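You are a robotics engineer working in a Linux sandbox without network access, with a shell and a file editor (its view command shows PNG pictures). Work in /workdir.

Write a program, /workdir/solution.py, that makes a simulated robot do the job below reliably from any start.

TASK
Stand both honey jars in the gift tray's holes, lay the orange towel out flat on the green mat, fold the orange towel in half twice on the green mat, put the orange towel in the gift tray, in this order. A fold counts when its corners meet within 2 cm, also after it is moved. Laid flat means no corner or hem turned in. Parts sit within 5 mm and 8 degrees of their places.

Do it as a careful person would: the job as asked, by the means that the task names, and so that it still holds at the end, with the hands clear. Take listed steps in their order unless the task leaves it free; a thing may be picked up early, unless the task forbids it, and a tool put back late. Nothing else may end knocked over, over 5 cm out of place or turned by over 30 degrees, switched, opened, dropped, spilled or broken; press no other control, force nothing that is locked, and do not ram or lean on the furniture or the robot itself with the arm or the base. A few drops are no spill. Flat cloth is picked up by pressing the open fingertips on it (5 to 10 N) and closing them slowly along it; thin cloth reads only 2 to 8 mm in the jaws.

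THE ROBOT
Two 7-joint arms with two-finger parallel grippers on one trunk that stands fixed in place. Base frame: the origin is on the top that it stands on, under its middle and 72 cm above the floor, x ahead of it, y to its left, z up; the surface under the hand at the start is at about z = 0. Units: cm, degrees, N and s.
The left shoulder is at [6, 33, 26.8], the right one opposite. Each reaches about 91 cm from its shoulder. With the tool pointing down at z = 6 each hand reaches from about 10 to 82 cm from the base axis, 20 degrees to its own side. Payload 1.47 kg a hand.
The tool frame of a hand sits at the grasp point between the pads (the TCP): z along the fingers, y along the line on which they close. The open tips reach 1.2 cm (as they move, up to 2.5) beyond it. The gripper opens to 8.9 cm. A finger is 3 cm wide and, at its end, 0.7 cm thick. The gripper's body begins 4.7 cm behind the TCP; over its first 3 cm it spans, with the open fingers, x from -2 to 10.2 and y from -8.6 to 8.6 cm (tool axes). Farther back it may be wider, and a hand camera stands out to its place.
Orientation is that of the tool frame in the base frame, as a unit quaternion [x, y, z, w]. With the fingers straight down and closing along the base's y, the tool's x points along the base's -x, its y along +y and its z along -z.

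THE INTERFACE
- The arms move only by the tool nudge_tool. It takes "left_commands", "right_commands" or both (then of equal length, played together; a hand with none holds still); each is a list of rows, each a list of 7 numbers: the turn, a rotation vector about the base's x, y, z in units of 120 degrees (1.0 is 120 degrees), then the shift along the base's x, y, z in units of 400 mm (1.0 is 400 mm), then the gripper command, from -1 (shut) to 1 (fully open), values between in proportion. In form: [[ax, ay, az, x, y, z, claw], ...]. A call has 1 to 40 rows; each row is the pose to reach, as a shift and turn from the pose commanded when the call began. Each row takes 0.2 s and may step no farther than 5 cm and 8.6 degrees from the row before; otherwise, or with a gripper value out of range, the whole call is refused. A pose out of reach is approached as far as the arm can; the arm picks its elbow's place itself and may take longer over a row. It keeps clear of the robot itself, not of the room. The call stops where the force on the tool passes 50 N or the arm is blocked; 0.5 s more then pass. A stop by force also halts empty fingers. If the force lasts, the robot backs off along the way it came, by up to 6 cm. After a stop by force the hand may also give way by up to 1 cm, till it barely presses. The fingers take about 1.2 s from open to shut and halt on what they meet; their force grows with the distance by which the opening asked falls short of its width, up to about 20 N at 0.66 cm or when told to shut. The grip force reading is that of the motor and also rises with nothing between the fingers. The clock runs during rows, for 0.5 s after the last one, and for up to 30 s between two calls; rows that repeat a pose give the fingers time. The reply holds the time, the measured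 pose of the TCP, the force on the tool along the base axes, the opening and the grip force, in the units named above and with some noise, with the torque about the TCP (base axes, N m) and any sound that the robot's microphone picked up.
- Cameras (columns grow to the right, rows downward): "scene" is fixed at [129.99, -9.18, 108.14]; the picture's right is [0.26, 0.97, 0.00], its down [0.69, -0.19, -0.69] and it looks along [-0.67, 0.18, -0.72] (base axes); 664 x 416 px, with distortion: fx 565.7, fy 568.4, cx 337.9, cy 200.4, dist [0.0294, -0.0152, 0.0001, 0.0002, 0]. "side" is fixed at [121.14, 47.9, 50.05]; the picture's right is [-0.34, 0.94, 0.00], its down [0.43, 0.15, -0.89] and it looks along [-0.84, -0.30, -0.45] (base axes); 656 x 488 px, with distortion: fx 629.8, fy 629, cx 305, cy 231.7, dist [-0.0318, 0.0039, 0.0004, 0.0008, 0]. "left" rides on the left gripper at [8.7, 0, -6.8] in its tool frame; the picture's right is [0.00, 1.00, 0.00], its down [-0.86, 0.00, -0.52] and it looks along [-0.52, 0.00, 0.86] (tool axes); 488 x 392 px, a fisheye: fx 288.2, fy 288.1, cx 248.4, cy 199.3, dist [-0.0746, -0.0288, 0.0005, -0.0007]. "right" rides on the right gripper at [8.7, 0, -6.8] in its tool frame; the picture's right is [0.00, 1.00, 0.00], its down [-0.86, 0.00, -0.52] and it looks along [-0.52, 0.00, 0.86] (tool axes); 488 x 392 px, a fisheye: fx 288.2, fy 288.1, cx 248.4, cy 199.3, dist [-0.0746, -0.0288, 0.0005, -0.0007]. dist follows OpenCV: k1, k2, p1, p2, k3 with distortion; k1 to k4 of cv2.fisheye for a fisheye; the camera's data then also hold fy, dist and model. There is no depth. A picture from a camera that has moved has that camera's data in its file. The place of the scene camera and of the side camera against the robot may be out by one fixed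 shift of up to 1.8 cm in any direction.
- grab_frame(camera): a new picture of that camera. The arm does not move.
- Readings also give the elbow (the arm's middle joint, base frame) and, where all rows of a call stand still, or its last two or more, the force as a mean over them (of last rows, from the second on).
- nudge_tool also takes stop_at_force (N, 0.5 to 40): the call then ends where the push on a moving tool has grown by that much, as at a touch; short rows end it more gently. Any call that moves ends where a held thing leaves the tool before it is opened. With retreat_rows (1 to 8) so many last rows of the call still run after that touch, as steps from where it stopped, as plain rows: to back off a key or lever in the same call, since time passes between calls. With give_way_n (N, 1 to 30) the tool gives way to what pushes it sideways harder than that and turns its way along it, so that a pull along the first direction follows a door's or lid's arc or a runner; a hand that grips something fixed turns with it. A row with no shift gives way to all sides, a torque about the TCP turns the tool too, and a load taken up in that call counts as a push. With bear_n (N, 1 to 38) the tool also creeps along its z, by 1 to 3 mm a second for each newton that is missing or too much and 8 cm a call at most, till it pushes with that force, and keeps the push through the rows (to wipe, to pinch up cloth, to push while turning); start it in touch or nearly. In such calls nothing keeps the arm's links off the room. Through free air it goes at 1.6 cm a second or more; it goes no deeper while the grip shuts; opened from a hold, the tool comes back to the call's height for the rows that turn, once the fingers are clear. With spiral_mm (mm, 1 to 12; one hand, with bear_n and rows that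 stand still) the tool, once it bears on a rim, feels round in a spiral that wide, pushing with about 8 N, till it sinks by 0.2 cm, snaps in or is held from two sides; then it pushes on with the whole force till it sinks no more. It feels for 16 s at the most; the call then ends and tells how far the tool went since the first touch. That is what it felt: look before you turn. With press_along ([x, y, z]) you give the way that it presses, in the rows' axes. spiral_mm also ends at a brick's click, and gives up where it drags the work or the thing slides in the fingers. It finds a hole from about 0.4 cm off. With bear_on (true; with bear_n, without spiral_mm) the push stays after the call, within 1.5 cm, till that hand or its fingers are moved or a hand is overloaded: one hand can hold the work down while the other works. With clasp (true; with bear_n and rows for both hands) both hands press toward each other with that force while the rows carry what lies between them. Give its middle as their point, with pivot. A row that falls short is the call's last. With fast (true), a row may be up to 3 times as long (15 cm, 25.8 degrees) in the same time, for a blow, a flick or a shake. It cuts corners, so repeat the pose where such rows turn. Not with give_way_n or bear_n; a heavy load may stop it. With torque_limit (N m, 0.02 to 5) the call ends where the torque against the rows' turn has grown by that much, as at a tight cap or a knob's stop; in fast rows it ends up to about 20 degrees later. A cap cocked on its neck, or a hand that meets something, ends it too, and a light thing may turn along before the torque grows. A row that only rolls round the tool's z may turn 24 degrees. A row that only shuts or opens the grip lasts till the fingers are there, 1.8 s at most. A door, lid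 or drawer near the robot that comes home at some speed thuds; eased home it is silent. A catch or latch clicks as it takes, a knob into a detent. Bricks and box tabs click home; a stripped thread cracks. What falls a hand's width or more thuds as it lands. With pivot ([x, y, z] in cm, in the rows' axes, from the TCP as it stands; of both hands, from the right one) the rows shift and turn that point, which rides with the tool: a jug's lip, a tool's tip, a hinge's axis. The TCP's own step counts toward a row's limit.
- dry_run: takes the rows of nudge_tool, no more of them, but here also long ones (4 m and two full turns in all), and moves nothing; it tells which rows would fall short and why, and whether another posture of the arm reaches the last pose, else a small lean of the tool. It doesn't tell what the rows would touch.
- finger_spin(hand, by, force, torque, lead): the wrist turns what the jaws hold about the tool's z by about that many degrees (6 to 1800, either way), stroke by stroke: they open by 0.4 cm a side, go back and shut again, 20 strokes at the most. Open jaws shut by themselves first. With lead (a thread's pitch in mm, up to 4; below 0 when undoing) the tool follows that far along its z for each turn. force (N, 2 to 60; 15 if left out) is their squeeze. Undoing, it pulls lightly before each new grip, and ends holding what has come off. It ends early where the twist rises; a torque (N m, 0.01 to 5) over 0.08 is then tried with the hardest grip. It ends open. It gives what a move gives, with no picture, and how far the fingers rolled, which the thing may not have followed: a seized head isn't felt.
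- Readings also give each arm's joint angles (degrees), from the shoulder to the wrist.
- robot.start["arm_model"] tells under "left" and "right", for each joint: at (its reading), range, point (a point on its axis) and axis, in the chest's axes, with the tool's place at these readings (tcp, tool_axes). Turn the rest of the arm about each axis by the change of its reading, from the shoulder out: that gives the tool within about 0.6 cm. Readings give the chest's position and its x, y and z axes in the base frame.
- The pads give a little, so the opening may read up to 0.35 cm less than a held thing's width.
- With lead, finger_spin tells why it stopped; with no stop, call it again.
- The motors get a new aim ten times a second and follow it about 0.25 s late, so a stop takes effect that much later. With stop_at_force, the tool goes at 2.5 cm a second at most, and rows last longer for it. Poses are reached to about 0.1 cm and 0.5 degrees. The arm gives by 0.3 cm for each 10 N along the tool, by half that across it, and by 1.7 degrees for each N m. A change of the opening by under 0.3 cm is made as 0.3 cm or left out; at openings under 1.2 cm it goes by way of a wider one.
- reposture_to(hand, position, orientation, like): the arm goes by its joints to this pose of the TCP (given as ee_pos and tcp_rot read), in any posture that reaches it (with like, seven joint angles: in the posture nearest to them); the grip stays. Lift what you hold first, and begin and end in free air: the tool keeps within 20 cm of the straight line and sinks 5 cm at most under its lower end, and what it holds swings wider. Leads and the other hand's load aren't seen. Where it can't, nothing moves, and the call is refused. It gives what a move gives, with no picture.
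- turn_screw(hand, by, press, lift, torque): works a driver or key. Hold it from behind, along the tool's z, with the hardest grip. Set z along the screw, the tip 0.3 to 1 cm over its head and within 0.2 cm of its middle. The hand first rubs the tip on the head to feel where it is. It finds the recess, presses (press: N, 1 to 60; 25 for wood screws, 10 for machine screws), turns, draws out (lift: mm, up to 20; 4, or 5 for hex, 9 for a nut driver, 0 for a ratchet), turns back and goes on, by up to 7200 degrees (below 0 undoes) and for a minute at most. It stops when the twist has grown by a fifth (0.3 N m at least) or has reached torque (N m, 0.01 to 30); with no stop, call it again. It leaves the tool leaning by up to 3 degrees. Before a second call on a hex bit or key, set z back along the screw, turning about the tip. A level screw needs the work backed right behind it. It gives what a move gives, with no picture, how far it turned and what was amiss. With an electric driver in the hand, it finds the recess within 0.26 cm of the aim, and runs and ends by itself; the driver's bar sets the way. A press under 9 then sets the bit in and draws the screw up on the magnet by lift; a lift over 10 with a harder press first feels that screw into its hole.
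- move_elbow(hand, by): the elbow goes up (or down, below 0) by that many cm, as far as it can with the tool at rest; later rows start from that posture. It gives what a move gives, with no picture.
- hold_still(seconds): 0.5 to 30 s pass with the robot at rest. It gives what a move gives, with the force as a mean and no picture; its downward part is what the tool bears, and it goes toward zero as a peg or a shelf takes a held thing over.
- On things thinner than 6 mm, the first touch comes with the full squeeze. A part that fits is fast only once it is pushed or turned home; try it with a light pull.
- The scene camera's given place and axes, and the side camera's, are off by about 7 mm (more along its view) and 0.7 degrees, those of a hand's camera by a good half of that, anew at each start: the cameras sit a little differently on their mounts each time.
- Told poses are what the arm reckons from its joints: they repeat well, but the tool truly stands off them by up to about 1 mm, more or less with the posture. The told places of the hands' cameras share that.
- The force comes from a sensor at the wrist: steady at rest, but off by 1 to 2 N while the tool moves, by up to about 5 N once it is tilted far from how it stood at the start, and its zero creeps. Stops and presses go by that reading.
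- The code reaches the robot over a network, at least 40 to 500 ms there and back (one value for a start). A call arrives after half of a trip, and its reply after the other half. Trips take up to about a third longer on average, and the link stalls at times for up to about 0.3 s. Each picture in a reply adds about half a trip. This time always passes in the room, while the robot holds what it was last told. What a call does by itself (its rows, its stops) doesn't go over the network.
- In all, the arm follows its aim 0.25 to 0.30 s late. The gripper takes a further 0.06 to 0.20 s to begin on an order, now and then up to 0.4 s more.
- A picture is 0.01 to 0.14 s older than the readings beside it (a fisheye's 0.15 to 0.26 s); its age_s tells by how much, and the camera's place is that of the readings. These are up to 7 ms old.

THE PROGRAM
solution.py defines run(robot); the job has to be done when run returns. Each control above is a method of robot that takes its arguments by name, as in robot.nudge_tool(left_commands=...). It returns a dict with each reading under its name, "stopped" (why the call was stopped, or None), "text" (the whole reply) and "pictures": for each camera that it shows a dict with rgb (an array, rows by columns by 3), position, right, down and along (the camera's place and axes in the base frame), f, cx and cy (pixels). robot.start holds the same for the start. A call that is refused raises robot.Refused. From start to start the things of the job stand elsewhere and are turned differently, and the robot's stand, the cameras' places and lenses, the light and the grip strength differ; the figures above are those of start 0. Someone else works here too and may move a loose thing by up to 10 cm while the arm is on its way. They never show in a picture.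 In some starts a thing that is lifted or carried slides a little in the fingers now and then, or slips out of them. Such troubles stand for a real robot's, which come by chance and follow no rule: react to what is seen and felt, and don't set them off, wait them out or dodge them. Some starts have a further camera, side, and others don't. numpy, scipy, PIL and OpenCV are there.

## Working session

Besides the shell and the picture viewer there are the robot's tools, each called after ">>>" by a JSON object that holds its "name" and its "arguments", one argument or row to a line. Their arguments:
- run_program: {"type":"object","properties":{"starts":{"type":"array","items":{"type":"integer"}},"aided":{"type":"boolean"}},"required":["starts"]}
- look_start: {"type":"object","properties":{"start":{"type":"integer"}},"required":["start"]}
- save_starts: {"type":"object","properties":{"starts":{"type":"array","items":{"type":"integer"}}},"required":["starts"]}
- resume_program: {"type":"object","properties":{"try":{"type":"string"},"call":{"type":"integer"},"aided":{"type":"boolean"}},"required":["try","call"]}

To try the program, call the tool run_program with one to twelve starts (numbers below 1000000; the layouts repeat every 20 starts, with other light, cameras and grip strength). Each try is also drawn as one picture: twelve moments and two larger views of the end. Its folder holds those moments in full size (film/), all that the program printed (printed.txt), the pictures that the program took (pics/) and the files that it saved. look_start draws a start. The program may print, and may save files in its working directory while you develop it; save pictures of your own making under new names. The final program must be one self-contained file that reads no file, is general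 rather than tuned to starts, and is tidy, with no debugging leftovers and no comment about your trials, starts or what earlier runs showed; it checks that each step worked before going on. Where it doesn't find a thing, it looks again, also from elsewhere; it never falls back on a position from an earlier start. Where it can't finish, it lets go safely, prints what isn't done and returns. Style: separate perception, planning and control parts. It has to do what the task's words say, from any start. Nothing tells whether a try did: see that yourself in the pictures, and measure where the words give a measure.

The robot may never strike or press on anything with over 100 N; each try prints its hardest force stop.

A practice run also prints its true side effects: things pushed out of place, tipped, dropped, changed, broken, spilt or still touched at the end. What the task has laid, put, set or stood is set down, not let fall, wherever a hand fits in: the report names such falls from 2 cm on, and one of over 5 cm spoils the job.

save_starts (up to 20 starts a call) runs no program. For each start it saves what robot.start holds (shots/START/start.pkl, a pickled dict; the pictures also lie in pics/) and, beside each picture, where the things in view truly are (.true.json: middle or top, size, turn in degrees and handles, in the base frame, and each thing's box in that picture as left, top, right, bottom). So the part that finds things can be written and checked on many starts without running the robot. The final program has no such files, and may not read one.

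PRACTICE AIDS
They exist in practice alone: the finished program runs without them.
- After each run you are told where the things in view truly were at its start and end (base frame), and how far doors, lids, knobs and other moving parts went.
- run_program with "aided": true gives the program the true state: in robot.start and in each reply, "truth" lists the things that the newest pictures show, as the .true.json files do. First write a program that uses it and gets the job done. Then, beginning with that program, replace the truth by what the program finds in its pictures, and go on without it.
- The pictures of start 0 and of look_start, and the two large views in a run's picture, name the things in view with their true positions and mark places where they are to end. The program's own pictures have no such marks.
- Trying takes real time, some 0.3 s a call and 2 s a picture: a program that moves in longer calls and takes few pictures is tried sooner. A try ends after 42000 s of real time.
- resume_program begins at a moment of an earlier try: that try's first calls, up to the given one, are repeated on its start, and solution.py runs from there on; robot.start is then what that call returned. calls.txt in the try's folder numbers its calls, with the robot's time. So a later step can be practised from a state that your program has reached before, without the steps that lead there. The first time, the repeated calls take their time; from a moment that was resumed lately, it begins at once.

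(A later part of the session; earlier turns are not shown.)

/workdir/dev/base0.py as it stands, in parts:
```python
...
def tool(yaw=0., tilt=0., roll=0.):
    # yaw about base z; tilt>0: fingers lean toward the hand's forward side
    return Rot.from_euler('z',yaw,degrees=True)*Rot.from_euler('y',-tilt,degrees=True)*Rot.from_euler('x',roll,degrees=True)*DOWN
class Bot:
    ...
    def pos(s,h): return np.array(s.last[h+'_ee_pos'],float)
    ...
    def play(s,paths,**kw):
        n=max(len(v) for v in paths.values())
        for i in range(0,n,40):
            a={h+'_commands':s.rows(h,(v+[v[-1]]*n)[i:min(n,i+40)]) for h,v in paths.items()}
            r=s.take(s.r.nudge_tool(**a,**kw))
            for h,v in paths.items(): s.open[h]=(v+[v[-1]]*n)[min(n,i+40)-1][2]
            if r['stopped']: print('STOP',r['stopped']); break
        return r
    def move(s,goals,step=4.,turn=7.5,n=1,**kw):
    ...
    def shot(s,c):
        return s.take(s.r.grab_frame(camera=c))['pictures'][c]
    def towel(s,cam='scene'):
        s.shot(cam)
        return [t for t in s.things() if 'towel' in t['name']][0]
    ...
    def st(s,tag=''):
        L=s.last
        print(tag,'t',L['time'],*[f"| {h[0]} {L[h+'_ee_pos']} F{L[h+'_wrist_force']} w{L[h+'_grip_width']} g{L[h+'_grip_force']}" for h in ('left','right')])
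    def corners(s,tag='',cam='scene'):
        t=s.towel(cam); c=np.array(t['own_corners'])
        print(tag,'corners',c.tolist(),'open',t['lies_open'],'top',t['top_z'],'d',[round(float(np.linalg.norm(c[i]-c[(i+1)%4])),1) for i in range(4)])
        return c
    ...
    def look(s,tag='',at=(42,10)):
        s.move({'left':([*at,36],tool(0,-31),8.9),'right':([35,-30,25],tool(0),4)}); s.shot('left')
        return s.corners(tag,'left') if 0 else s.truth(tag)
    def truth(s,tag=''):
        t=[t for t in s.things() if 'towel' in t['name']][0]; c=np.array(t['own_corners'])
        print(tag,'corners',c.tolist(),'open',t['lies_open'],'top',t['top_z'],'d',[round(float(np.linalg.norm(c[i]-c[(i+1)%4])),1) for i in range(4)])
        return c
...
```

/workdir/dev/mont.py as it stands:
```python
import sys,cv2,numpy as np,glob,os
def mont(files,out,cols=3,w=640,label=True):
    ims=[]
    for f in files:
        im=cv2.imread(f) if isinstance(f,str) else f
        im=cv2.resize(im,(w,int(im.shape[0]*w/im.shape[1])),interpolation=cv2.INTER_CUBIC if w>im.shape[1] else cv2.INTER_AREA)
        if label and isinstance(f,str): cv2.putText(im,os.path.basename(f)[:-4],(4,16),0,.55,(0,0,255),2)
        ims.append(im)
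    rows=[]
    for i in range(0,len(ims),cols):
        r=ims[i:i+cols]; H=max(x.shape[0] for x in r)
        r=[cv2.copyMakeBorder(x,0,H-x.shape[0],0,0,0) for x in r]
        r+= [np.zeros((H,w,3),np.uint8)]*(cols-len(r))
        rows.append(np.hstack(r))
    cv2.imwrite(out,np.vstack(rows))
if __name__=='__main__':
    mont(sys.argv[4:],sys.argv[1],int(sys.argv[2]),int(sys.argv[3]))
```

View /workdir/dev/m.png

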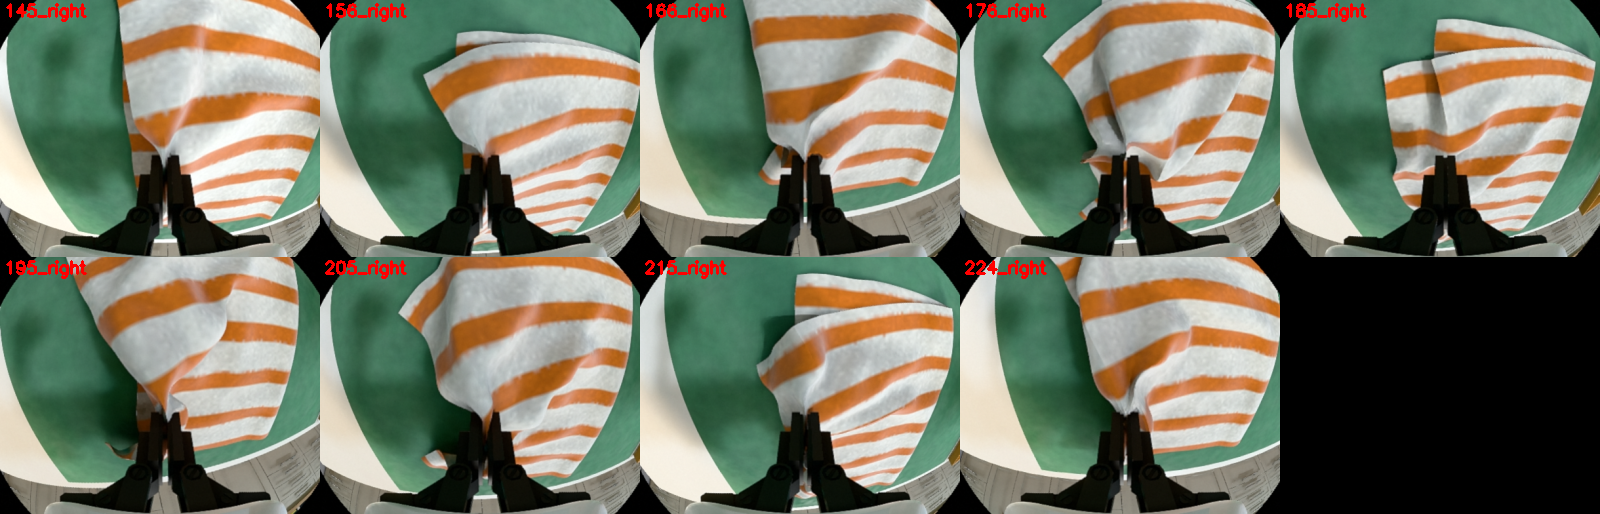

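```bash
cd /workdir; ls; ls dev; cat dev/base0.py; cat dev/cam.py
```

```text
dev
pics
runs
shots
solution.py
start0
all0.png
all1.png
base0.py
cam.py
e1.py
e10.py
e11.py
e12.py
e13.py
e2.py
e3.py
e4.py
e5.py
e6.py
e7.py
e8.py
e9.py
last.sh
m.png
mont.py
import time, pickle, os
import numpy as np, cv2
from scipy.spatial.transform import Rotation as Rot, Slerp
DOWN = Rot.from_quat([0,1,0,0])
def tool(yaw=0., tilt=0., roll=0.):
    # yaw about base z; tilt>0: fingers lean toward the hand's forward side
    return Rot.from_euler('z',yaw,degrees=True)*Rot.from_euler('y',-tilt,degrees=True)*Rot.from_euler('x',roll,degrees=True)*DOWN
class Bot:
    def __init__(s, robot):
        s.r=robot; s.last=dict(robot.start); s.n=0
        s.open={h:float(robot.start[h+'_grip_width']) for h in ('left','right')}
        for h in s.open:
            if s.open[h]<1.5: s.open[h]=0.
    def pos(s,h): return np.array(s.last[h+'_ee_pos'],float)
    def rot(s,h): return Rot.from_quat(s.last[h+'_tcp_rot'])
    def take(s,r):
        s.last.update(r); return r
    def rows(s,h,poses):
        p0,r0=s.pos(h),s.rot(h)
        return [[*map(float,(r*r0.inv()).as_rotvec(degrees=True)/120),*map(float,(np.array(p)-p0)/40),float(np.clip(w/8.9*2-1,-1,1))] for p,r,w in poses]
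    def play(s,paths,**kw):
        n=max(len(v) for v in paths.values())
        for i in range(0,n,40):
            a={h+'_commands':s.rows(h,(v+[v[-1]]*n)[i:min(n,i+40)]) for h,v in paths.items()}
            r=s.take(s.r.nudge_tool(**a,**kw))
            for h,v in paths.items(): s.open[h]=(v+[v[-1]]*n)[min(n,i+40)-1][2]
            if r['stopped']: print('STOP',r['stopped']); break
        return r
    def move(s,goals,step=4.,turn=7.5,n=1,**kw):
        G={}
        for h,g in goals.items():
            g=list(g)+[None]*3
            p=s.pos(h) if g[0] is None else np.array(g[0],float)
            r=s.rot(h) if g[1] is None else g[1]
            w=s.open[h] if g[2] is None else g[2]
            G[h]=(p,r,w)
            n=max(n,int(np.ceil(np.linalg.norm(p-s.pos(h))/step)),int(np.ceil(np.degrees((r*s.rot(h).inv()).magnitude())/turn)))
        paths={}
        for h,(p,r,w) in G.items():
            p0,r0,w0=s.pos(h),s.rot(h),s.open[h]; rv=(r*r0.inv()).as_rotvec()
            paths[h]=[(p0+(p-p0)*t,Rot.from_rotvec(rv*t)*r0,w0+(w-w0)*t) for t in np.arange(1,n+1)/n]
        return s.play(paths,**kw)
    def shot(s,c):
        return s.take(s.r.grab_frame(camera=c))['pictures'][c]
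    def towel(s,cam='scene'):
        s.shot(cam)
        return [t for t in s.things() if 'towel' in t['name']][0]
    def things(s):
        t=s.last['truth']
        return t['things'] if isinstance(t,dict) else t
    def st(s,tag=''):
        L=s.last
        print(tag,'t',L['time'],*[f"| {h[0]} {L[h+'_ee_pos']} F{L[h+'_wrist_force']} w{L[h+'_grip_width']} g{L[h+'_grip_force']}" for h in ('left','right')])
    def corners(s,tag='',cam='scene'):
        t=s.towel(cam); c=np.array(t['own_corners'])
        print(tag,'corners',c.tolist(),'open',t['lies_open'],'top',t['top_z'],'d',[round(float(np.linalg.norm(c[i]-c[(i+1)%4])),1) for i in range(4)])
        return c
    def pinch(s,goals,w=3.0,F=6,above=6):
        """goals: hand -> (xy, rot)"""
        s.move({h:([*g[0],above],g[1],w) for h,g in goals.items()})
        s.move({h:([*g[0],3.3],g[1],w) for h,g in goals.items()},step=2)
        for h,g in goals.items():
            s.move({h:([*g[0],1.5],g[1],w)},stop_at_force=2,step=.5)
        s.st('touch')
        s.move({h:(None,None,0) for h in goals},n=7,bear_n=F)
        s.st('pinched')
    def pinch2(s,goals,w=2.5,F=6):
        """goals: hand -> (xy, rot); both hands at once"""
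        s.move({h:([*g[0],7],g[1],w) for h,g in goals.items()})
        s.move({h:([*g[0],2.9],g[1],w) for h,g in goals.items()},step=2)
        s.move({h:(None,None,w) for h in goals},n=2,bear_n=F); s.st('touch')
        s.move({h:(None,None,0) for h in goals},n=6,bear_n=F); s.st('pinched')
    def look(s,tag='',at=(42,10)):
        s.move({'left':([*at,36],tool(0,-31),8.9),'right':([35,-30,25],tool(0),4)}); s.shot('left')
        return s.corners(tag,'left') if 0 else s.truth(tag)
    def truth(s,tag=''):
        t=[t for t in s.things() if 'towel' in t['name']][0]; c=np.array(t['own_corners'])
        print(tag,'corners',c.tolist(),'open',t['lies_open'],'top',t['top_z'],'d',[round(float(np.linalg.norm(c[i]-c[(i+1)%4])),1) for i in range(4)])
        return c
def unit(v): return v/np.linalg.norm(v)
def yaw_of(v):
    a=np.degrees(np.arctan2(v[1],v[0]))-90
    return (a+90)%180-90
def pinch3(b,goals,w=3.5,F=6,z=2.9):
    """goals: hand -> (xy, rot, shift while closing)"""
    b.move({h:([*g[0],z+4],g[1],w) for h,g in goals.items()})
    b.move({h:([*g[0],z],g[1],w) for h,g in goals.items()},step=2)
    t0=b.last['time']
    ws=[w]+list(np.linspace(w,.9,6)[1:])+[0,0]
    P={h:b.pos(h) for h in goals}
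    b.play({h:[(P[h]+np.r_[np.array(g[2])*(1-x/w),0],g[1],x) for x in ws] for h,g in goals.items()},bear_n=F); b.st('pinched %.1f'%(b.last['time']-t0))
def release(b,hands,w=3.5,up=8):
    b.move({h:(None,None,w) for h in hands},n=3)
    b.move({h:(b.pos(h)+[0,0,up],None,w) for h in hands})
def pinch4(b,goals,w=3.5,F=6,z=2.9,**kw):
    b.move({h:([*g[0],z+4],g[1],w) for h,g in goals.items()})
    b.move({h:([*g[0],z],g[1],w) for h,g in goals.items()},step=2)
    t0=b.last['time']
    ws=[w]+list(np.arange(w-.5,1.4,-.5))+[0,0]
    P={h:b.pos(h) for h in goals}
    b.play({h:[(P[h]+np.r_[np.array(g[2])*(1-x/w),0],g[1],x) for x in ws] for h,g in goals.items()},bear_n=F,**kw); b.st('pinched %.1f'%(b.last['time']-t0))
def arc(b,hands,v,L,rots=None,hf=.75,zend=1.0,n=20):
    paths={}
    for h in hands:
        r0=b.rot(h); r1=rots[h] if rots else r0; rv=(r1*r0.inv()).as_rotvec()
        tip=b.pos(h)+r0.apply([0,0,2.3]); paths[h]=[]
        for t in np.linspace(0,1,n+1)[1:]:
            s=L*(1-np.cos(np.pi*t))/2; z=np.sin(np.pi*t)*L/2*hf+zend*t; r=Rot.from_rotvec(rv*t)*r0
            paths[h].append((tip+np.r_[v*s,z]-r.apply([0,0,2.3]),r,0))
    b.play(paths)
def pinch5(b,goals,F=6,z=2.9,**kw):
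    """goals: hand -> (xy, rot, shift, w)"""
    b.move({h:([*g[0],z+4],g[1],g[3]) for h,g in goals.items()})
    b.move({h:([*g[0],z],g[1],g[3]) for h,g in goals.items()},step=2)
    t0=b.last['time']
    P={h:b.pos(h) for h in goals}
    b.play({h:[(P[h]+np.r_[np.array(g[2])*t,0],g[1],g[3]+(1.4-g[3])*t) for t in np.linspace(0,1,5)] for h,g in goals.items()},bear_n=F,**kw)
    b.move({h:(None,None,0) for h in goals}); b.st('pinched %.1f'%(b.last['time']-t0))
def pinch6(b,goals,z=2.5,mode=0,rate=.5):
    """position-controlled. goals: hand -> (xy, rot, shift, w)"""
    b.move({h:([*g[0],z+4],g[1],g[3]) for h,g in goals.items()})
    b.play({h:[([*g[0],zz],g[1],g[3]) for zz in (z+2,z+.8,z+.3,z,z,z)] for h,g in goals.items()}); b.st(' pressed')
    t0=b.last['time']
    P={h:b.pos(h) for h in goals}
    n=int(max(g[3] for g in goals.values())/rate)
    b.play({h:[(P[h]+np.r_[np.array(g[2])*t,0],g[1],g[3]*(1-t)) for t in list(np.linspace(0,1,n+1)[1:])+[1]] for h,g in goals.items()})
    b.st('pinched %.1f'%(b.last['time']-t0))
    if mode==1:
        b.move({h:(None,None,1.0) for h in goals}); b.st(' re1'); b.move({h:(None,None,0) for h in goals}); b.st(' re2')
def scoop(b,h,edge,inward,w=4,depth=2.8,roll=0,F=8,yaw=None,share=.5,n=4):
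    """inner finger 'depth' inside the edge; roll lowers the outer finger; share: part of the closing made by the outer finger"""
    inward=unit(np.array(inward,float)); y=yaw_of(inward) if yaw is None else yaw
    ax=np.cross([0,0,-1.],np.r_[inward,0])
    R=Rot.from_rotvec(ax*np.radians(roll))*tool(y)
    tip=np.r_[np.array(edge)+inward*(depth-w/2),0]; p=tip-R.apply([0,0,2.5])
    lift=.45+w/2*np.sin(np.radians(roll))
    b.move({h:(p+[0,0,4],R,w)}); b.move({h:(p+[0,0,lift],R,w)},step=2)
    t0=b.last['time']; P=b.pos(h)
    ws=list(np.linspace(w,1.2,n))+[0]
    b.play({h:[(P+np.r_[inward*(share-.5)*(w-x),0],R,x) for x in ws]},bear_n=F)
    b.move({h:(None,None,0)})
    L=b.last; print('   scoop %.1fs'%(L['time']-t0),L[h+'_ee_pos'],L[h+'_wrist_force'],L[h+'_grip_width'],L[h+'_grip_force'])
import json,cv2,numpy as np
def load(path):
    d=json.load(open(path[:-4]+'.json'))
    for k in ('position','right','down','along','dist'): d[k]=np.array(d[k],float)
    d['rgb']=cv2.imread(path)[:,:,::-1].copy()
    return d
def project(p,P):
    P=np.asarray(P,float); d=P-p['position']
    x,y,z=d@p['right'],d@p['down'],d@p['along']; k=p['dist']
    if p['model']=='fisheye':
        r=np.hypot(x,y)+1e-9; t=np.arctan2(r,z); t2=t*t
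        s=t*(1+t2*(k[0]+t2*(k[1]+t2*(k[2]+t2*k[3]))))/r; u,v=x*s,y*s
        bad=t>1.15
    else:
        bad=z<1; z=np.maximum(z,1); x,y=x/z,y/z; r2=x*x+y*y; s=1+r2*(k[0]+r2*(k[1]+r2*k[4]))
        u=x*s+2*k[2]*x*y+k[3]*(r2+2*x*x); v=y*s+k[2]*(r2+2*y*y)+2*k[3]*x*y; bad=bad|(r2>1.2)
    uv=np.stack([p['cx']+p['f']*u,p['cy']+p['fy']*v],-1); uv[bad]=-1e4
    return uv
def top(p,x0,x1,y0,y1,z=0,res=.1):
    X,Y=np.meshgrid(np.arange(x0,x1,res),np.arange(y0,y1,res),indexing='ij')
    uv=project(p,np.stack([X,Y,X*0+z],-1)).astype(np.float32)
    return cv2.remap(p['rgb'],uv[...,0],uv[...,1],cv2.INTER_CUBIC)
```

```bash
cd /workdir; ls runs; for f in dev/e11.py dev/e12.py dev/e13.py; do echo "== $f"; cat $f; done; nproc; free -g
```

```text
002_start0
003_start0
004_start0
005_start0
006_start0
007_start0
008_start0
009_start0
010_start0
011_start0
012_start0
013_start0
014_start0
015_start0
== dev/e11.py
def run(robot):
    b=Bot(robot)
    c=b.truth()[:,:2]; H=('left','right')
    ml,mr=(c[0]+c[1])/2,(c[2]+c[3])/2
    u=unit(ml-mr); y=yaw_of(u)
    pinch5(b,{'left':(ml-u*1.2,tool(y+90),(0,0),4),'right':(mr+u*1.2,tool(y-90),(0,0),4)})
    d=np.linalg.norm(b.pos('left')-b.pos('right'))+.3
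    def both(x,z,step=3,**kw): b.move({'left':([x,10+d/2,z],tool(90),0),'right':([x,10-d/2,z],tool(-90),0)},step=step,**kw); b.st()
    both(43,20); b.corners('up','side')
    both(50,19); both(30,3.3,2)
    release(b,H)
    c=b.look('fold1')[:,:2]; b.shot('side')
    m=(c[0]+c[1]+c[2]+c[3])/4-[7.6,0]
    b.move({'left':([35,40,25],tool(0),4)})
    pinch5(b,{'right':(m,tool(0),(0,0),5)},z=3.1); b.shot('right')
    b.move({'right':([*m,27],None,0)},step=3); b.st(); b.corners('lift','side')
    b.move({'right':([m[0],m[1]+10,24.5],None,0)},step=3)
    b.move({'right':([m[0],m[1]-16,3.6],None,0)},step=2); b.corners('down','side')
    release(b,['right'])
    c=b.look('fold2')[:,:2]; b.shot('side')
== dev/e12.py
def run(robot):
    b=Bot(robot)
    c=b.truth()[:,:2]; H=('left','right')
    mn,mf=(c[0]+c[3])/2,(c[2]+c[1])/2
    u=unit(mf-mn)
    pinch6(b,{'left':(mn+u*1.2,tool(0),(0,0),4),'right':(mf-u*1.2,tool(0),(0,0),4)},mode=1)
    xl,xr=b.pos('left')[0]-.2,b.pos('right')[0]+.2
    def both(y,z,step=3,**kw): b.move({'left':([xl,y,z],tool(0),0),'right':([xr,y,z],tool(0),0)},step=step,**kw); b.st()
    both(10,26); b.corners('up','side')
    both(-8,25); both(22,3.3,2.5)
    release(b,H)
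    c=b.look('fold1')[:,:2]; b.shot('side'); b.st()
    xm=(c[0,0]+c[1,0]+c[2,0]+c[3,0])/4; yo=c[:,1].mean()
    b.move({'left':([xm,30,15],tool(0),4)})
    pinch6(b,{'left':((xm,yo+21.3-.8),tool(0),(0,-.5),4),'right':((xm,yo+.8),tool(0),(0,.5),4)},z=2.55); b.shot('left'); b.shot('right')
    yl,yr=b.pos('left')[1],b.pos('right')[1]
    def both(x,z,step=3,**kw): b.move({'left':([x,yl,z],tool(0),0),'right':([x,yr,z],tool(0),0)},step=step,**kw); b.st()
    both(xm,21); b.corners('up','side')
    both(55,20); both(31,3.6,2)
    release(b,H)
    c=b.look('fold2')[:,:2]; b.shot('side')
== dev/e13.py
def run(robot):
    b=Bot(robot)
    b.move({'left':([35,42,25],tool(0),4)})
    V=[dict(roll=0,F=10),dict(roll=3),dict(roll=6),dict(roll=3,share=1),dict(roll=6,share=1),dict(roll=10,share=1),
       dict(roll=3,w=5,depth=3.8,share=1),dict(roll=6,w=5,depth=3.8),dict(roll=3,w=4.5,depth=2.3,share=1)]
    for i,v in enumerate(V):
        c=b.truth()[:,:2]
        a,e=(c[0]+c[3])/2,(c[1]+c[2])/2; t=(.5,.27,.73)[i%3]
        u=unit(e-a); print(v)
        scoop(b,'right',a+(e-a)*t,[-u[1],u[0]],**v)
        P=b.pos('right')
        b.move({'right':(P+[0,1,5],None,0)},step=2); print('   lifted',b.last['right_grip_width'],b.last['right_grip_force']); b.shot('right')
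        b.move({'right':(P+[0,-1.5,.6],None,0)},step=2)
        b.move({'right':(None,None,4)}); b.move({'right':(b.pos('right')+[0,0,5],None,4)})
2
               total        used        free      shared  buff/cache   available
Mem:               3           0           3           0           0           3
Swap:              0           0           0
```

```bash
cd /workdir; cat > dev/e14.py <<'E'
def wide(b,h,xy,yaw,w,F,n=8):
    b.move({h:([*xy,7],tool(yaw),w)}); b.move({h:([*xy,2.9 if w<6.1 else 2.2],tool(yaw),w)},step=2)
    t0=b.last['time']; P=b.pos(h)
    b.move({h:(None,None,w)},n=2,bear_n=F); b.st(' on'); P=b.pos(h)
    ws=list(np.linspace(w,1.3,n+1)[1:])
    b.play({h:[(P,tool(yaw),x) for x in ws]},bear_n=F); b.st(' 1.3')
    b.move({h:(None,None,0)}); b.st(' shut %.1f'%(b.last['time']-t0))
def run(robot):
    b=Bot(robot)
    b.move({'left':([35,42,25],tool(0),4)})
    for x,w,F in ((42,8.9,10),(31,5,20),(53,5,30)):
        print('==',x,w,F)
        wide(b,'right',(x,3),-90,w,F)
        P=b.pos('right')
        b.move({'right':(P+[0,0,4],None,0)},step=2); print('   lifted',b.last['right_grip_width'],b.last['right_grip_force']); b.shot('right'); b.shot('side')
        b.move({'right':([P[0],P[1],2.7],None,0)},step=2)
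        b.play({'right':[([P[0],P[1],2.7],tool(-90),v) for v in (2,4,w)]},bear_n=4)
        b.move({'right':(b.pos('right')+[0,0,6],None,w)}); b.truth('after')
E
cat dev/base0.py dev/e14.py > solution.py; cat dev/last.sh
```

```text
#!/bin/bash
# usage: last.sh cols width n
cd /workdir; date; P=$(ls -d runs/* | tail -1); echo $P; tail -1 $P/calls.txt; python3 dev/mont.py dev/m.png $1 $2 $(ls $P/pics/*png | grep -v /000_ | tail -$3)
```

>>> {"name": "resume_program", "arguments": {
  "try": "runs/014_start0",
  "call": 102,
  "aided": true
}}

```text
start 0: the program ran to its end; ended at 275 s after 34 calls; force stops 0; side effects: none; picture: runs/016_start0/film.png
truly, at the start (base frame, cm): little honey jar middle [42.1, 20.3, 3.8], turned 66.0 degrees; little honey jar middle [42.7, 30.6, 3.8], turned 115.0 degrees; orange towel middle [49.5, -22.0, 2.1], its own corners [[38.7, -31.2, 0.6], [40.2, -22.8, 0.1], [61.4, -16.7, 0.7], [45.2, -26.2, 5.6]], 20% lying open; green mat top [40.0, 10.5, 0.0], turned 90.0 degrees; gift tray top [47.5, 48.0, 0.5], turned 90.0 degrees; gift tray middle [44.0, 48.0, 1.8], turned 90.0 degrees
truly, at the end (base frame, cm): little honey jar middle [30.1, 41.0, 4.3], turned 65.0 degrees; little honey jar middle [30.1, 55.0, 4.3], turned 116.0 degrees; orange towel middle [43.7, 8.8, 0.4], its own corners [[28.9, -1.7, 0.1], [58.7, -1.1, 0.1], [56.8, -2.1, 0.1], [30.2, -2.0, 0.8]], 49% lying open; green mat top [40.0, 10.5, 0.0], turned 90.0 degrees; gift tray top [47.5, 48.0, 0.5], turned 90.0 degrees; gift tray middle [44.1, 48.0, 1.8], turned 90.0 degrees; feed hole cork middle [36.5, -6.0, -30.0], turned 90.0 degrees; hive feeder middle [37.0, 23.2, -26.3], turned 90.0 degrees
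== 42 8.9 10
 on t 223.8 | l [34.97, 42.01, 24.99] F[0.3, -0.1, 0.0] w4.0 g0.1 | r [42.06, 3.0, 1.48] F[-0.1, 0.0, 1.2] w8.89 g0.4
 1.3 t 228.7 | l [34.97, 42.01, 25.0] F[0.4, 0.0, 0.1] w4.0 g0.0 | r [42.09, 3.24, 2.73] F[-1.9, 1.1, 10.0] w1.47 g4.7
 shut 8.1 t 230.6 | l [34.97, 42.01, 25.0] F[0.4, -0.1, 0.0] w4.0 g0.0 | r [42.18, 3.23, 2.77] F[-0.4, 1.0, 9.6] w0.97 g19.2
   lifted 0.64 13.8
after corners [[28.3, -1.0, 0.1], [56.8, -1.4, 0.8], [55.8, -2.5, 0.1], [29.9, -1.5, 0.9]] open 0.47 top 2.7 d [28.5, 1.6, 25.9, 1.9]
== 31 5 20
 on t 243.0 | l [34.97, 42.01, 25.0] F[0.3, -0.2, 0.1] w4.0 g0.2 | r [31.25, 3.23, 2.43] F[0.0, -2.2, 12.3] w4.99 g2.6
 1.3 t 247.6 | l [34.96, 42.01, 25.0] F[0.3, -0.2, 0.1] w4.0 g0.1 | r [31.71, 3.56, 2.68] F[3.6, 0.7, 19.1] w1.43 g3.1
 shut 8.5 t 249.7 | l [34.96, 42.01, 25.0] F[0.4, -0.2, 0.0] w4.0 g0.1 | r [31.73, 3.55, 2.69] F[2.7, -2.2, 22.4] w0.84 g19.1
   lifted 0.35 20.2
after corners [[29.7, -1.5, 0.1], [57.0, -1.3, 0.8], [56.0, -2.5, 0.1], [30.9, -1.6, 0.9]] open 0.47 top 2.9 d [27.3, 1.7, 25.1, 1.4]
== 53 5 30
 on t 262.3 | l [34.97, 42.01, 25.0] F[0.3, -0.3, 0.1] w4.0 g0.1 | r [53.17, 3.05, 2.45] F[-1.3, -1.4, 11.2] w5.13 g2.1
 1.3 t 266.0 | l [34.96, 42.01, 25.01] F[0.3, -0.2, 0.1] w4.0 g0.0 | r [53.76, 3.57, 2.74] F[-1.5, -0.6, 30.8] w1.47 g6.1
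 shut 6.5 t 267.5 | l [34.96, 42.01, 25.01] F[0.4, -0.2, 0.0] w4.0 g0.1 | r [53.75, 3.61, 2.71] F[0.0, 0.5, 29.5] w0.64 g11.6
   lifted 0.35 19.9
after corners [[28.9, -1.7, 0.1], [58.7, -1.1, 0.1], [56.8, -2.1, 0.1], [30.2, -2.0, 0.8]] open 0.49 top 2.0 d [29.8, 2.1, 26.6, 1.5]
```

```bash
cd /workdir; dev/last.sh 2 600 6
```

```text
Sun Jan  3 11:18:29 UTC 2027
runs/016_start0
136 275.0 s nudge_tool
```

View /workdir/dev/m.png

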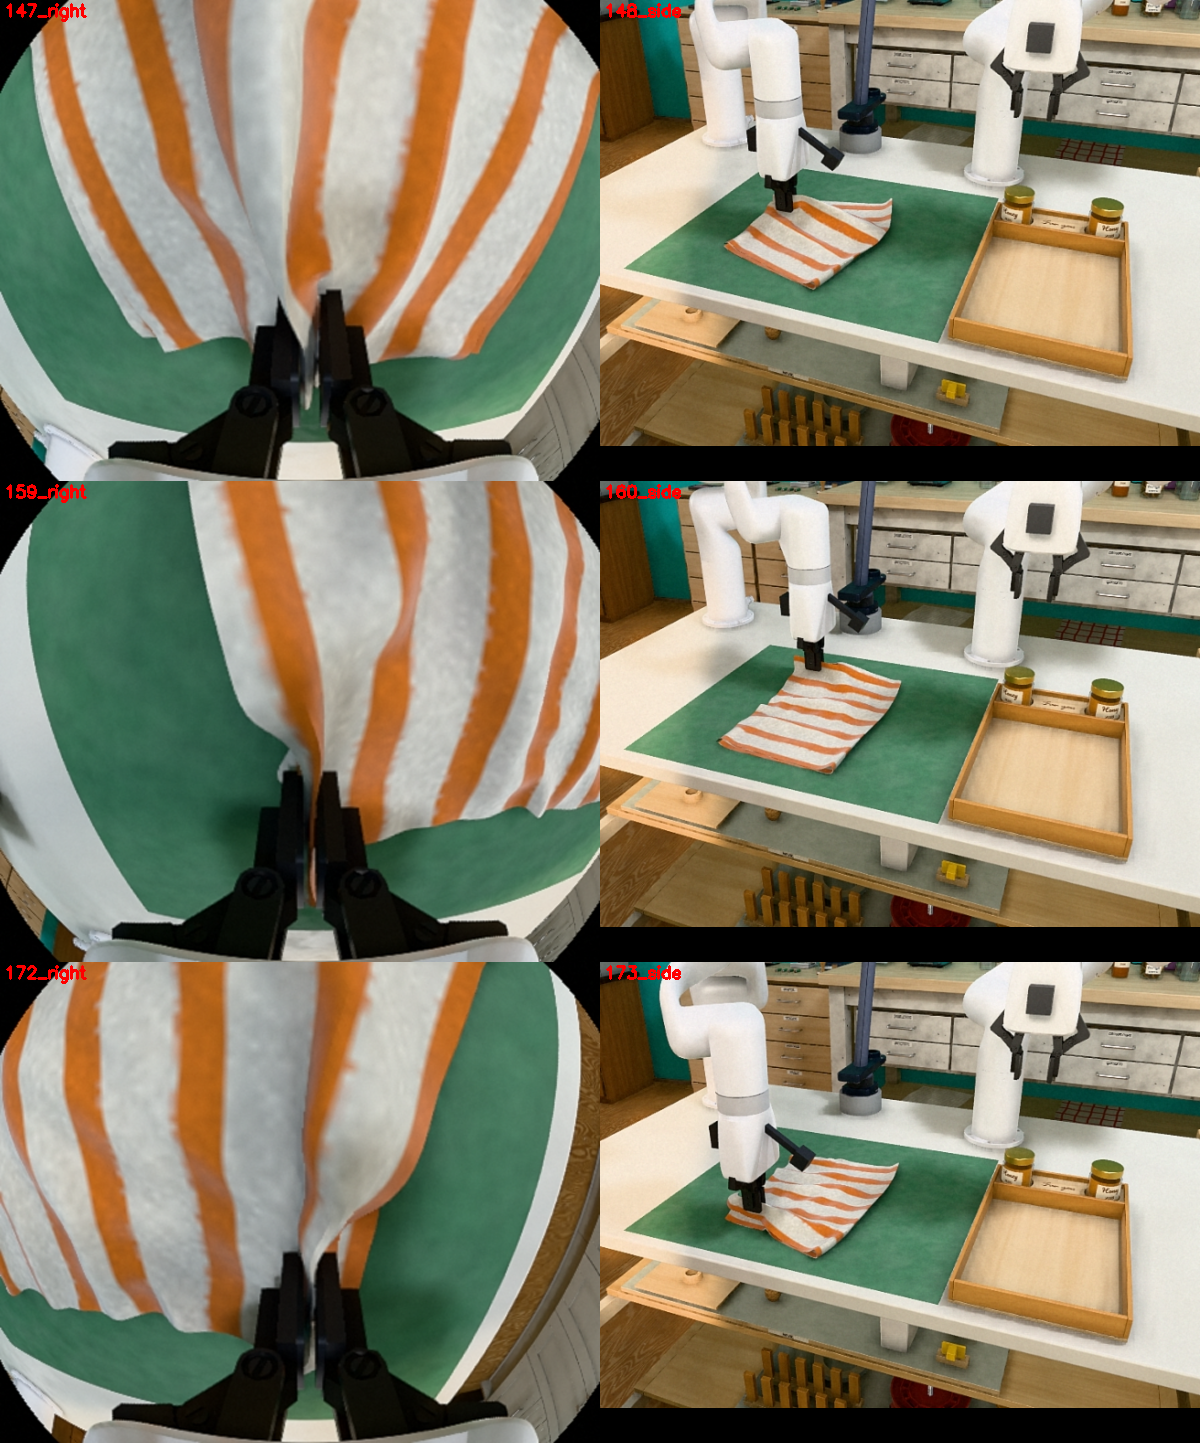

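```bash
cd /workdir; cat > dev/e14.py <<'E'
def tipz(w): return float(np.interp(w,[0,4,5,6,7,8,8.9],[2.5,2.5,2.4,2.25,2.0,1.65,1.2]))
def wide(b,h,xy,yaw,w,F,n=8):
    z=tipz(w)+.3
    b.move({h:([*xy,z+4],tool(yaw),w)}); b.move({h:([*xy,z+.2],tool(yaw),w)},step=2)
    t0=b.last['time']; P=b.pos(h)
    ws=[w]+list(np.linspace(w,1.3,n+1)[1:])
    b.play({h:[(P,tool(yaw),x) for x in ws]},bear_n=F)
    b.move({h:(None,None,0)}); b.st(' shut %.1f'%(b.last['time']-t0))
def dd(b):
    c=np.array(b.towel('scene')['own_corners']); return np.array([np.linalg.norm(c[0]-c[1]),np.linalg.norm(c[2]-c[3])])
def run(robot):
    b=Bot(robot)
    b.move({'left':([35,42,25],tool(0),4)})
    for w,F,n in ((8.9,5,8),(8.9,5,24),(8.9,15,24),(8.9,8,2),(7,5,12),(7,10,12),(5.5,5,12)):
        d0=dd(b)
        wide(b,'right',(42,3),-90,w,F,n)
        print('==',w,F,n,'before',d0.round(1),'intake',(d0-dd(b)).round(1))
        P=b.pos('right')
        b.play({'right':[([42,3,P[2]],tool(-90),v) for v in np.linspace(1.5,w,n)]},bear_n=F)
        b.move({'right':(b.pos('right')+[0,0,4],None,w)})
    b.truth('end')
E
cat dev/base0.py dev/e14.py > solution.py
```

```text
(no output)
```

>>> {"name": "resume_program", "arguments": {
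  "try": "runs/014_start0",
  "call": 102,
  "aided": true
}}

```text
start 0: the program ran to its end; ended at 541 s after 57 calls; force stops 0; side effects: none; picture: runs/017_start0/film.png
truly, at the start (base frame, cm): little honey jar middle [42.1, 20.3, 3.8], turned 66.0 degrees; little honey jar middle [42.7, 30.6, 3.8], turned 115.0 degrees; orange towel middle [49.5, -22.0, 2.1], its own corners [[38.7, -31.2, 0.6], [40.2, -22.8, 0.1], [61.4, -16.7, 0.7], [45.2, -26.2, 5.6]], 20% lying open; green mat top [40.0, 10.5, 0.0], turned 90.0 degrees; gift tray top [47.5, 48.0, 0.5], turned 90.0 degrees; gift tray middle [44.0, 48.0, 1.8], turned 90.0 degrees
truly, at the end (base frame, cm): little honey jar middle [30.1, 41.0, 4.3], turned 65.0 degrees; little honey jar middle [30.1, 55.0, 4.3], turned 116.0 degrees; orange towel middle [42.4, 7.6, 0.7], its own corners [[30.7, -1.9, 0.1], [51.2, -5.3, 0.9], [48.8, -6.3, 0.1], [30.5, -1.7, 0.9]], 42% lying open; green mat top [40.0, 10.5, 0.0], turned 90.0 degrees; gift tray top [47.5, 48.0, 0.5], turned 90.0 degrees; gift tray middle [44.1, 48.0, 1.8], turned 90.0 degrees; feed hole cork middle [36.5, -6.0, -30.0], turned 90.0 degrees; hive feeder middle [37.0, 23.2, -26.3], turned 90.0 degrees; hive board middle [28.5, 2.0, -30.9], turned 90.0 degrees
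 shut 6.8 t 229.6 | l [35.01, 41.99, 24.97] F[0.3, -0.1, 0.1] w4.0 g0.0 | r [42.07, 3.19, 2.74] F[-1.2, 0.3, 5.7] w0.53 g13.5
== 8.9 5 8 before [31.6 31.2] intake [ 8.4 11.7]
STOP stopped in row 13 (right hand): the held thing left the tool; the commanded pose is now the measured one
 shut 6.3 t 244.6 | l [35.01, 41.99, 24.97] F[0.3, -0.2, 0.2] w4.0 g0.1 | r [42.19, 3.35, 2.87] F[-1.9, 0.0, 6.5] w0.73 g14.6
== 8.9 5 24 before [30.3 27.5] intake [7.8 9.1]
 shut 103.9 t 358.8 | l [35.01, 41.99, 24.98] F[0.2, -0.4, 0.0] w4.0 g0.1 | r [42.3, 3.27, -1.8] F[-0.3, -0.7, 14.9] w9.15 g1.7
== 8.9 15 24 before [28.9 25.9] intake [7.4 7.3]
STOP stopped in row 2 (right hand): the held thing left the tool; the commanded pose is now the measured one
 shut 5.4 t 485.0 | l [35.01, 41.99, 24.97] F[0.4, -0.5, -0.3] w4.0 g0.1 | r [42.19, 3.18, 2.71] F[-0.7, 0.0, 7.7] w0.84 g13.5
== 8.9 8 2 before [24.4 23. ] intake [8.2 8.1]
 shut 8.5 t 500.9 | l [35.02, 41.99, 24.97] F[0.3, -0.6, -0.2] w4.0 g0.0 | r [42.12, 3.1, 2.76] F[-1.0, 0.2, 6.0] w1.03 g18.7
== 7 5 12 before [22.6 21.6] intake [6.8 7.5]
 shut 8.7 t 519.7 | l [35.01, 41.99, 24.97] F[0.5, -0.7, -0.2] w4.0 g0.1 | r [42.24, 3.22, 2.7] F[-1.8, 0.1, 9.3] w0.99 g18.7
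== 7 10 12 before [22.7 21.2] intake [6.7 7. ]
 shut 7.1 t 535.9 | l [35.01, 41.99, 24.97] F[0.6, -0.5, 0.0] w4.0 g0.0 | r [42.04, 3.1, 2.82] F[-1.4, 0.9, 5.0] w0.64 g14.7
== 5.5 5 12 before [20.7 19.4] intake [4.4 5.2]
end corners [[30.7, -1.9, 0.1], [51.2, -5.3, 0.9], [48.8, -6.3, 0.1], [30.5, -1.7, 0.9]] open 0.42 top 5.0 d [20.8, 2.7, 18.9, 0.8]
```

```bash
cd /workdir; cat >> dev/base0.py <<'E'
def tipz(w): return float(np.interp(w,[0,4,5,6,7,8,8.9],[2.5,2.5,2.4,2.25,2.0,1.65,1.2]))
def spin_to(b,h,yaw0,yaw1):
    n=int(np.ceil(abs(yaw1-yaw0)/20)); P=b.pos(h)
    b.play({h:[(P,tool(y),b.open[h]) for y in np.linspace(yaw0,yaw1,n+1)[1:]]})
def wide2(b,goals,F=5,n=8):
    """hand -> (xy,yaw,w)"""
    b.move({h:([*g[0],tipz(g[2])+4.5],tool(g[1]),g[2]) for h,g in goals.items()}); b.move({h:([*g[0],tipz(g[2])+.5],tool(g[1]),g[2]) for h,g in goals.items()},step=2)
    t0=b.last['time']; P={h:b.pos(h) for h in goals}
    b.play({h:[(P[h],tool(g[1]),x) for x in [g[2]]+list(np.linspace(g[2],1.3,n+1)[1:])] for h,g in goals.items()},bear_n=F)
    b.move({h:(None,None,0) for h in goals}); b.st(' shut %.1f'%(b.last['time']-t0))
def Ry(a): return Rot.from_euler('y',a,degrees=True)
def Rx(a): return Rot.from_euler('x',a,degrees=True)
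E
cat > dev/e15.py <<'E'
def run(robot):
    b=Bot(robot); H=('left','right')
    b.move({'left':([42,25,15],tool(0),7),'right':([42,-5,15],tool(-90),7)}); spin_to(b,'left',0,270); b.st()
    W=7
    wide2(b,{'left':((42,19.9),270,W),'right':((42,2.0),-90,W)}); b.corners('pinched','side')
    yl,yr=b.pos('left')[1],b.pos('right')[1]
    def both(x,z,a=0,step=3,**kw): b.move({'left':([x,yl,z],Ry(-a)*tool(270),0),'right':([x,yr,z],Ry(-a)*tool(-90),0)},step=step,**kw); b.st()
    both(42,18); b.corners('up','side')
    both(50,16.5); both(38,8,15,2); both(33,3.2,35,2); b.corners('down','side')
    b.move({h:(None,None,3) for h in H}); b.corners('open','side')
    b.move({h:(b.pos(h)+[-3,0,4],None,3) for h in H},step=2); b.corners('off','side')
    b.move({'left':([40,25,20],tool(270),4),'right':([35,-25,20],tool(0),4)}); spin_to(b,'left',270,0)
    b.look('fold2'); b.shot('side')
E
cat dev/base0.py dev/e15.py > solution.py
```

```text
(no output)
```

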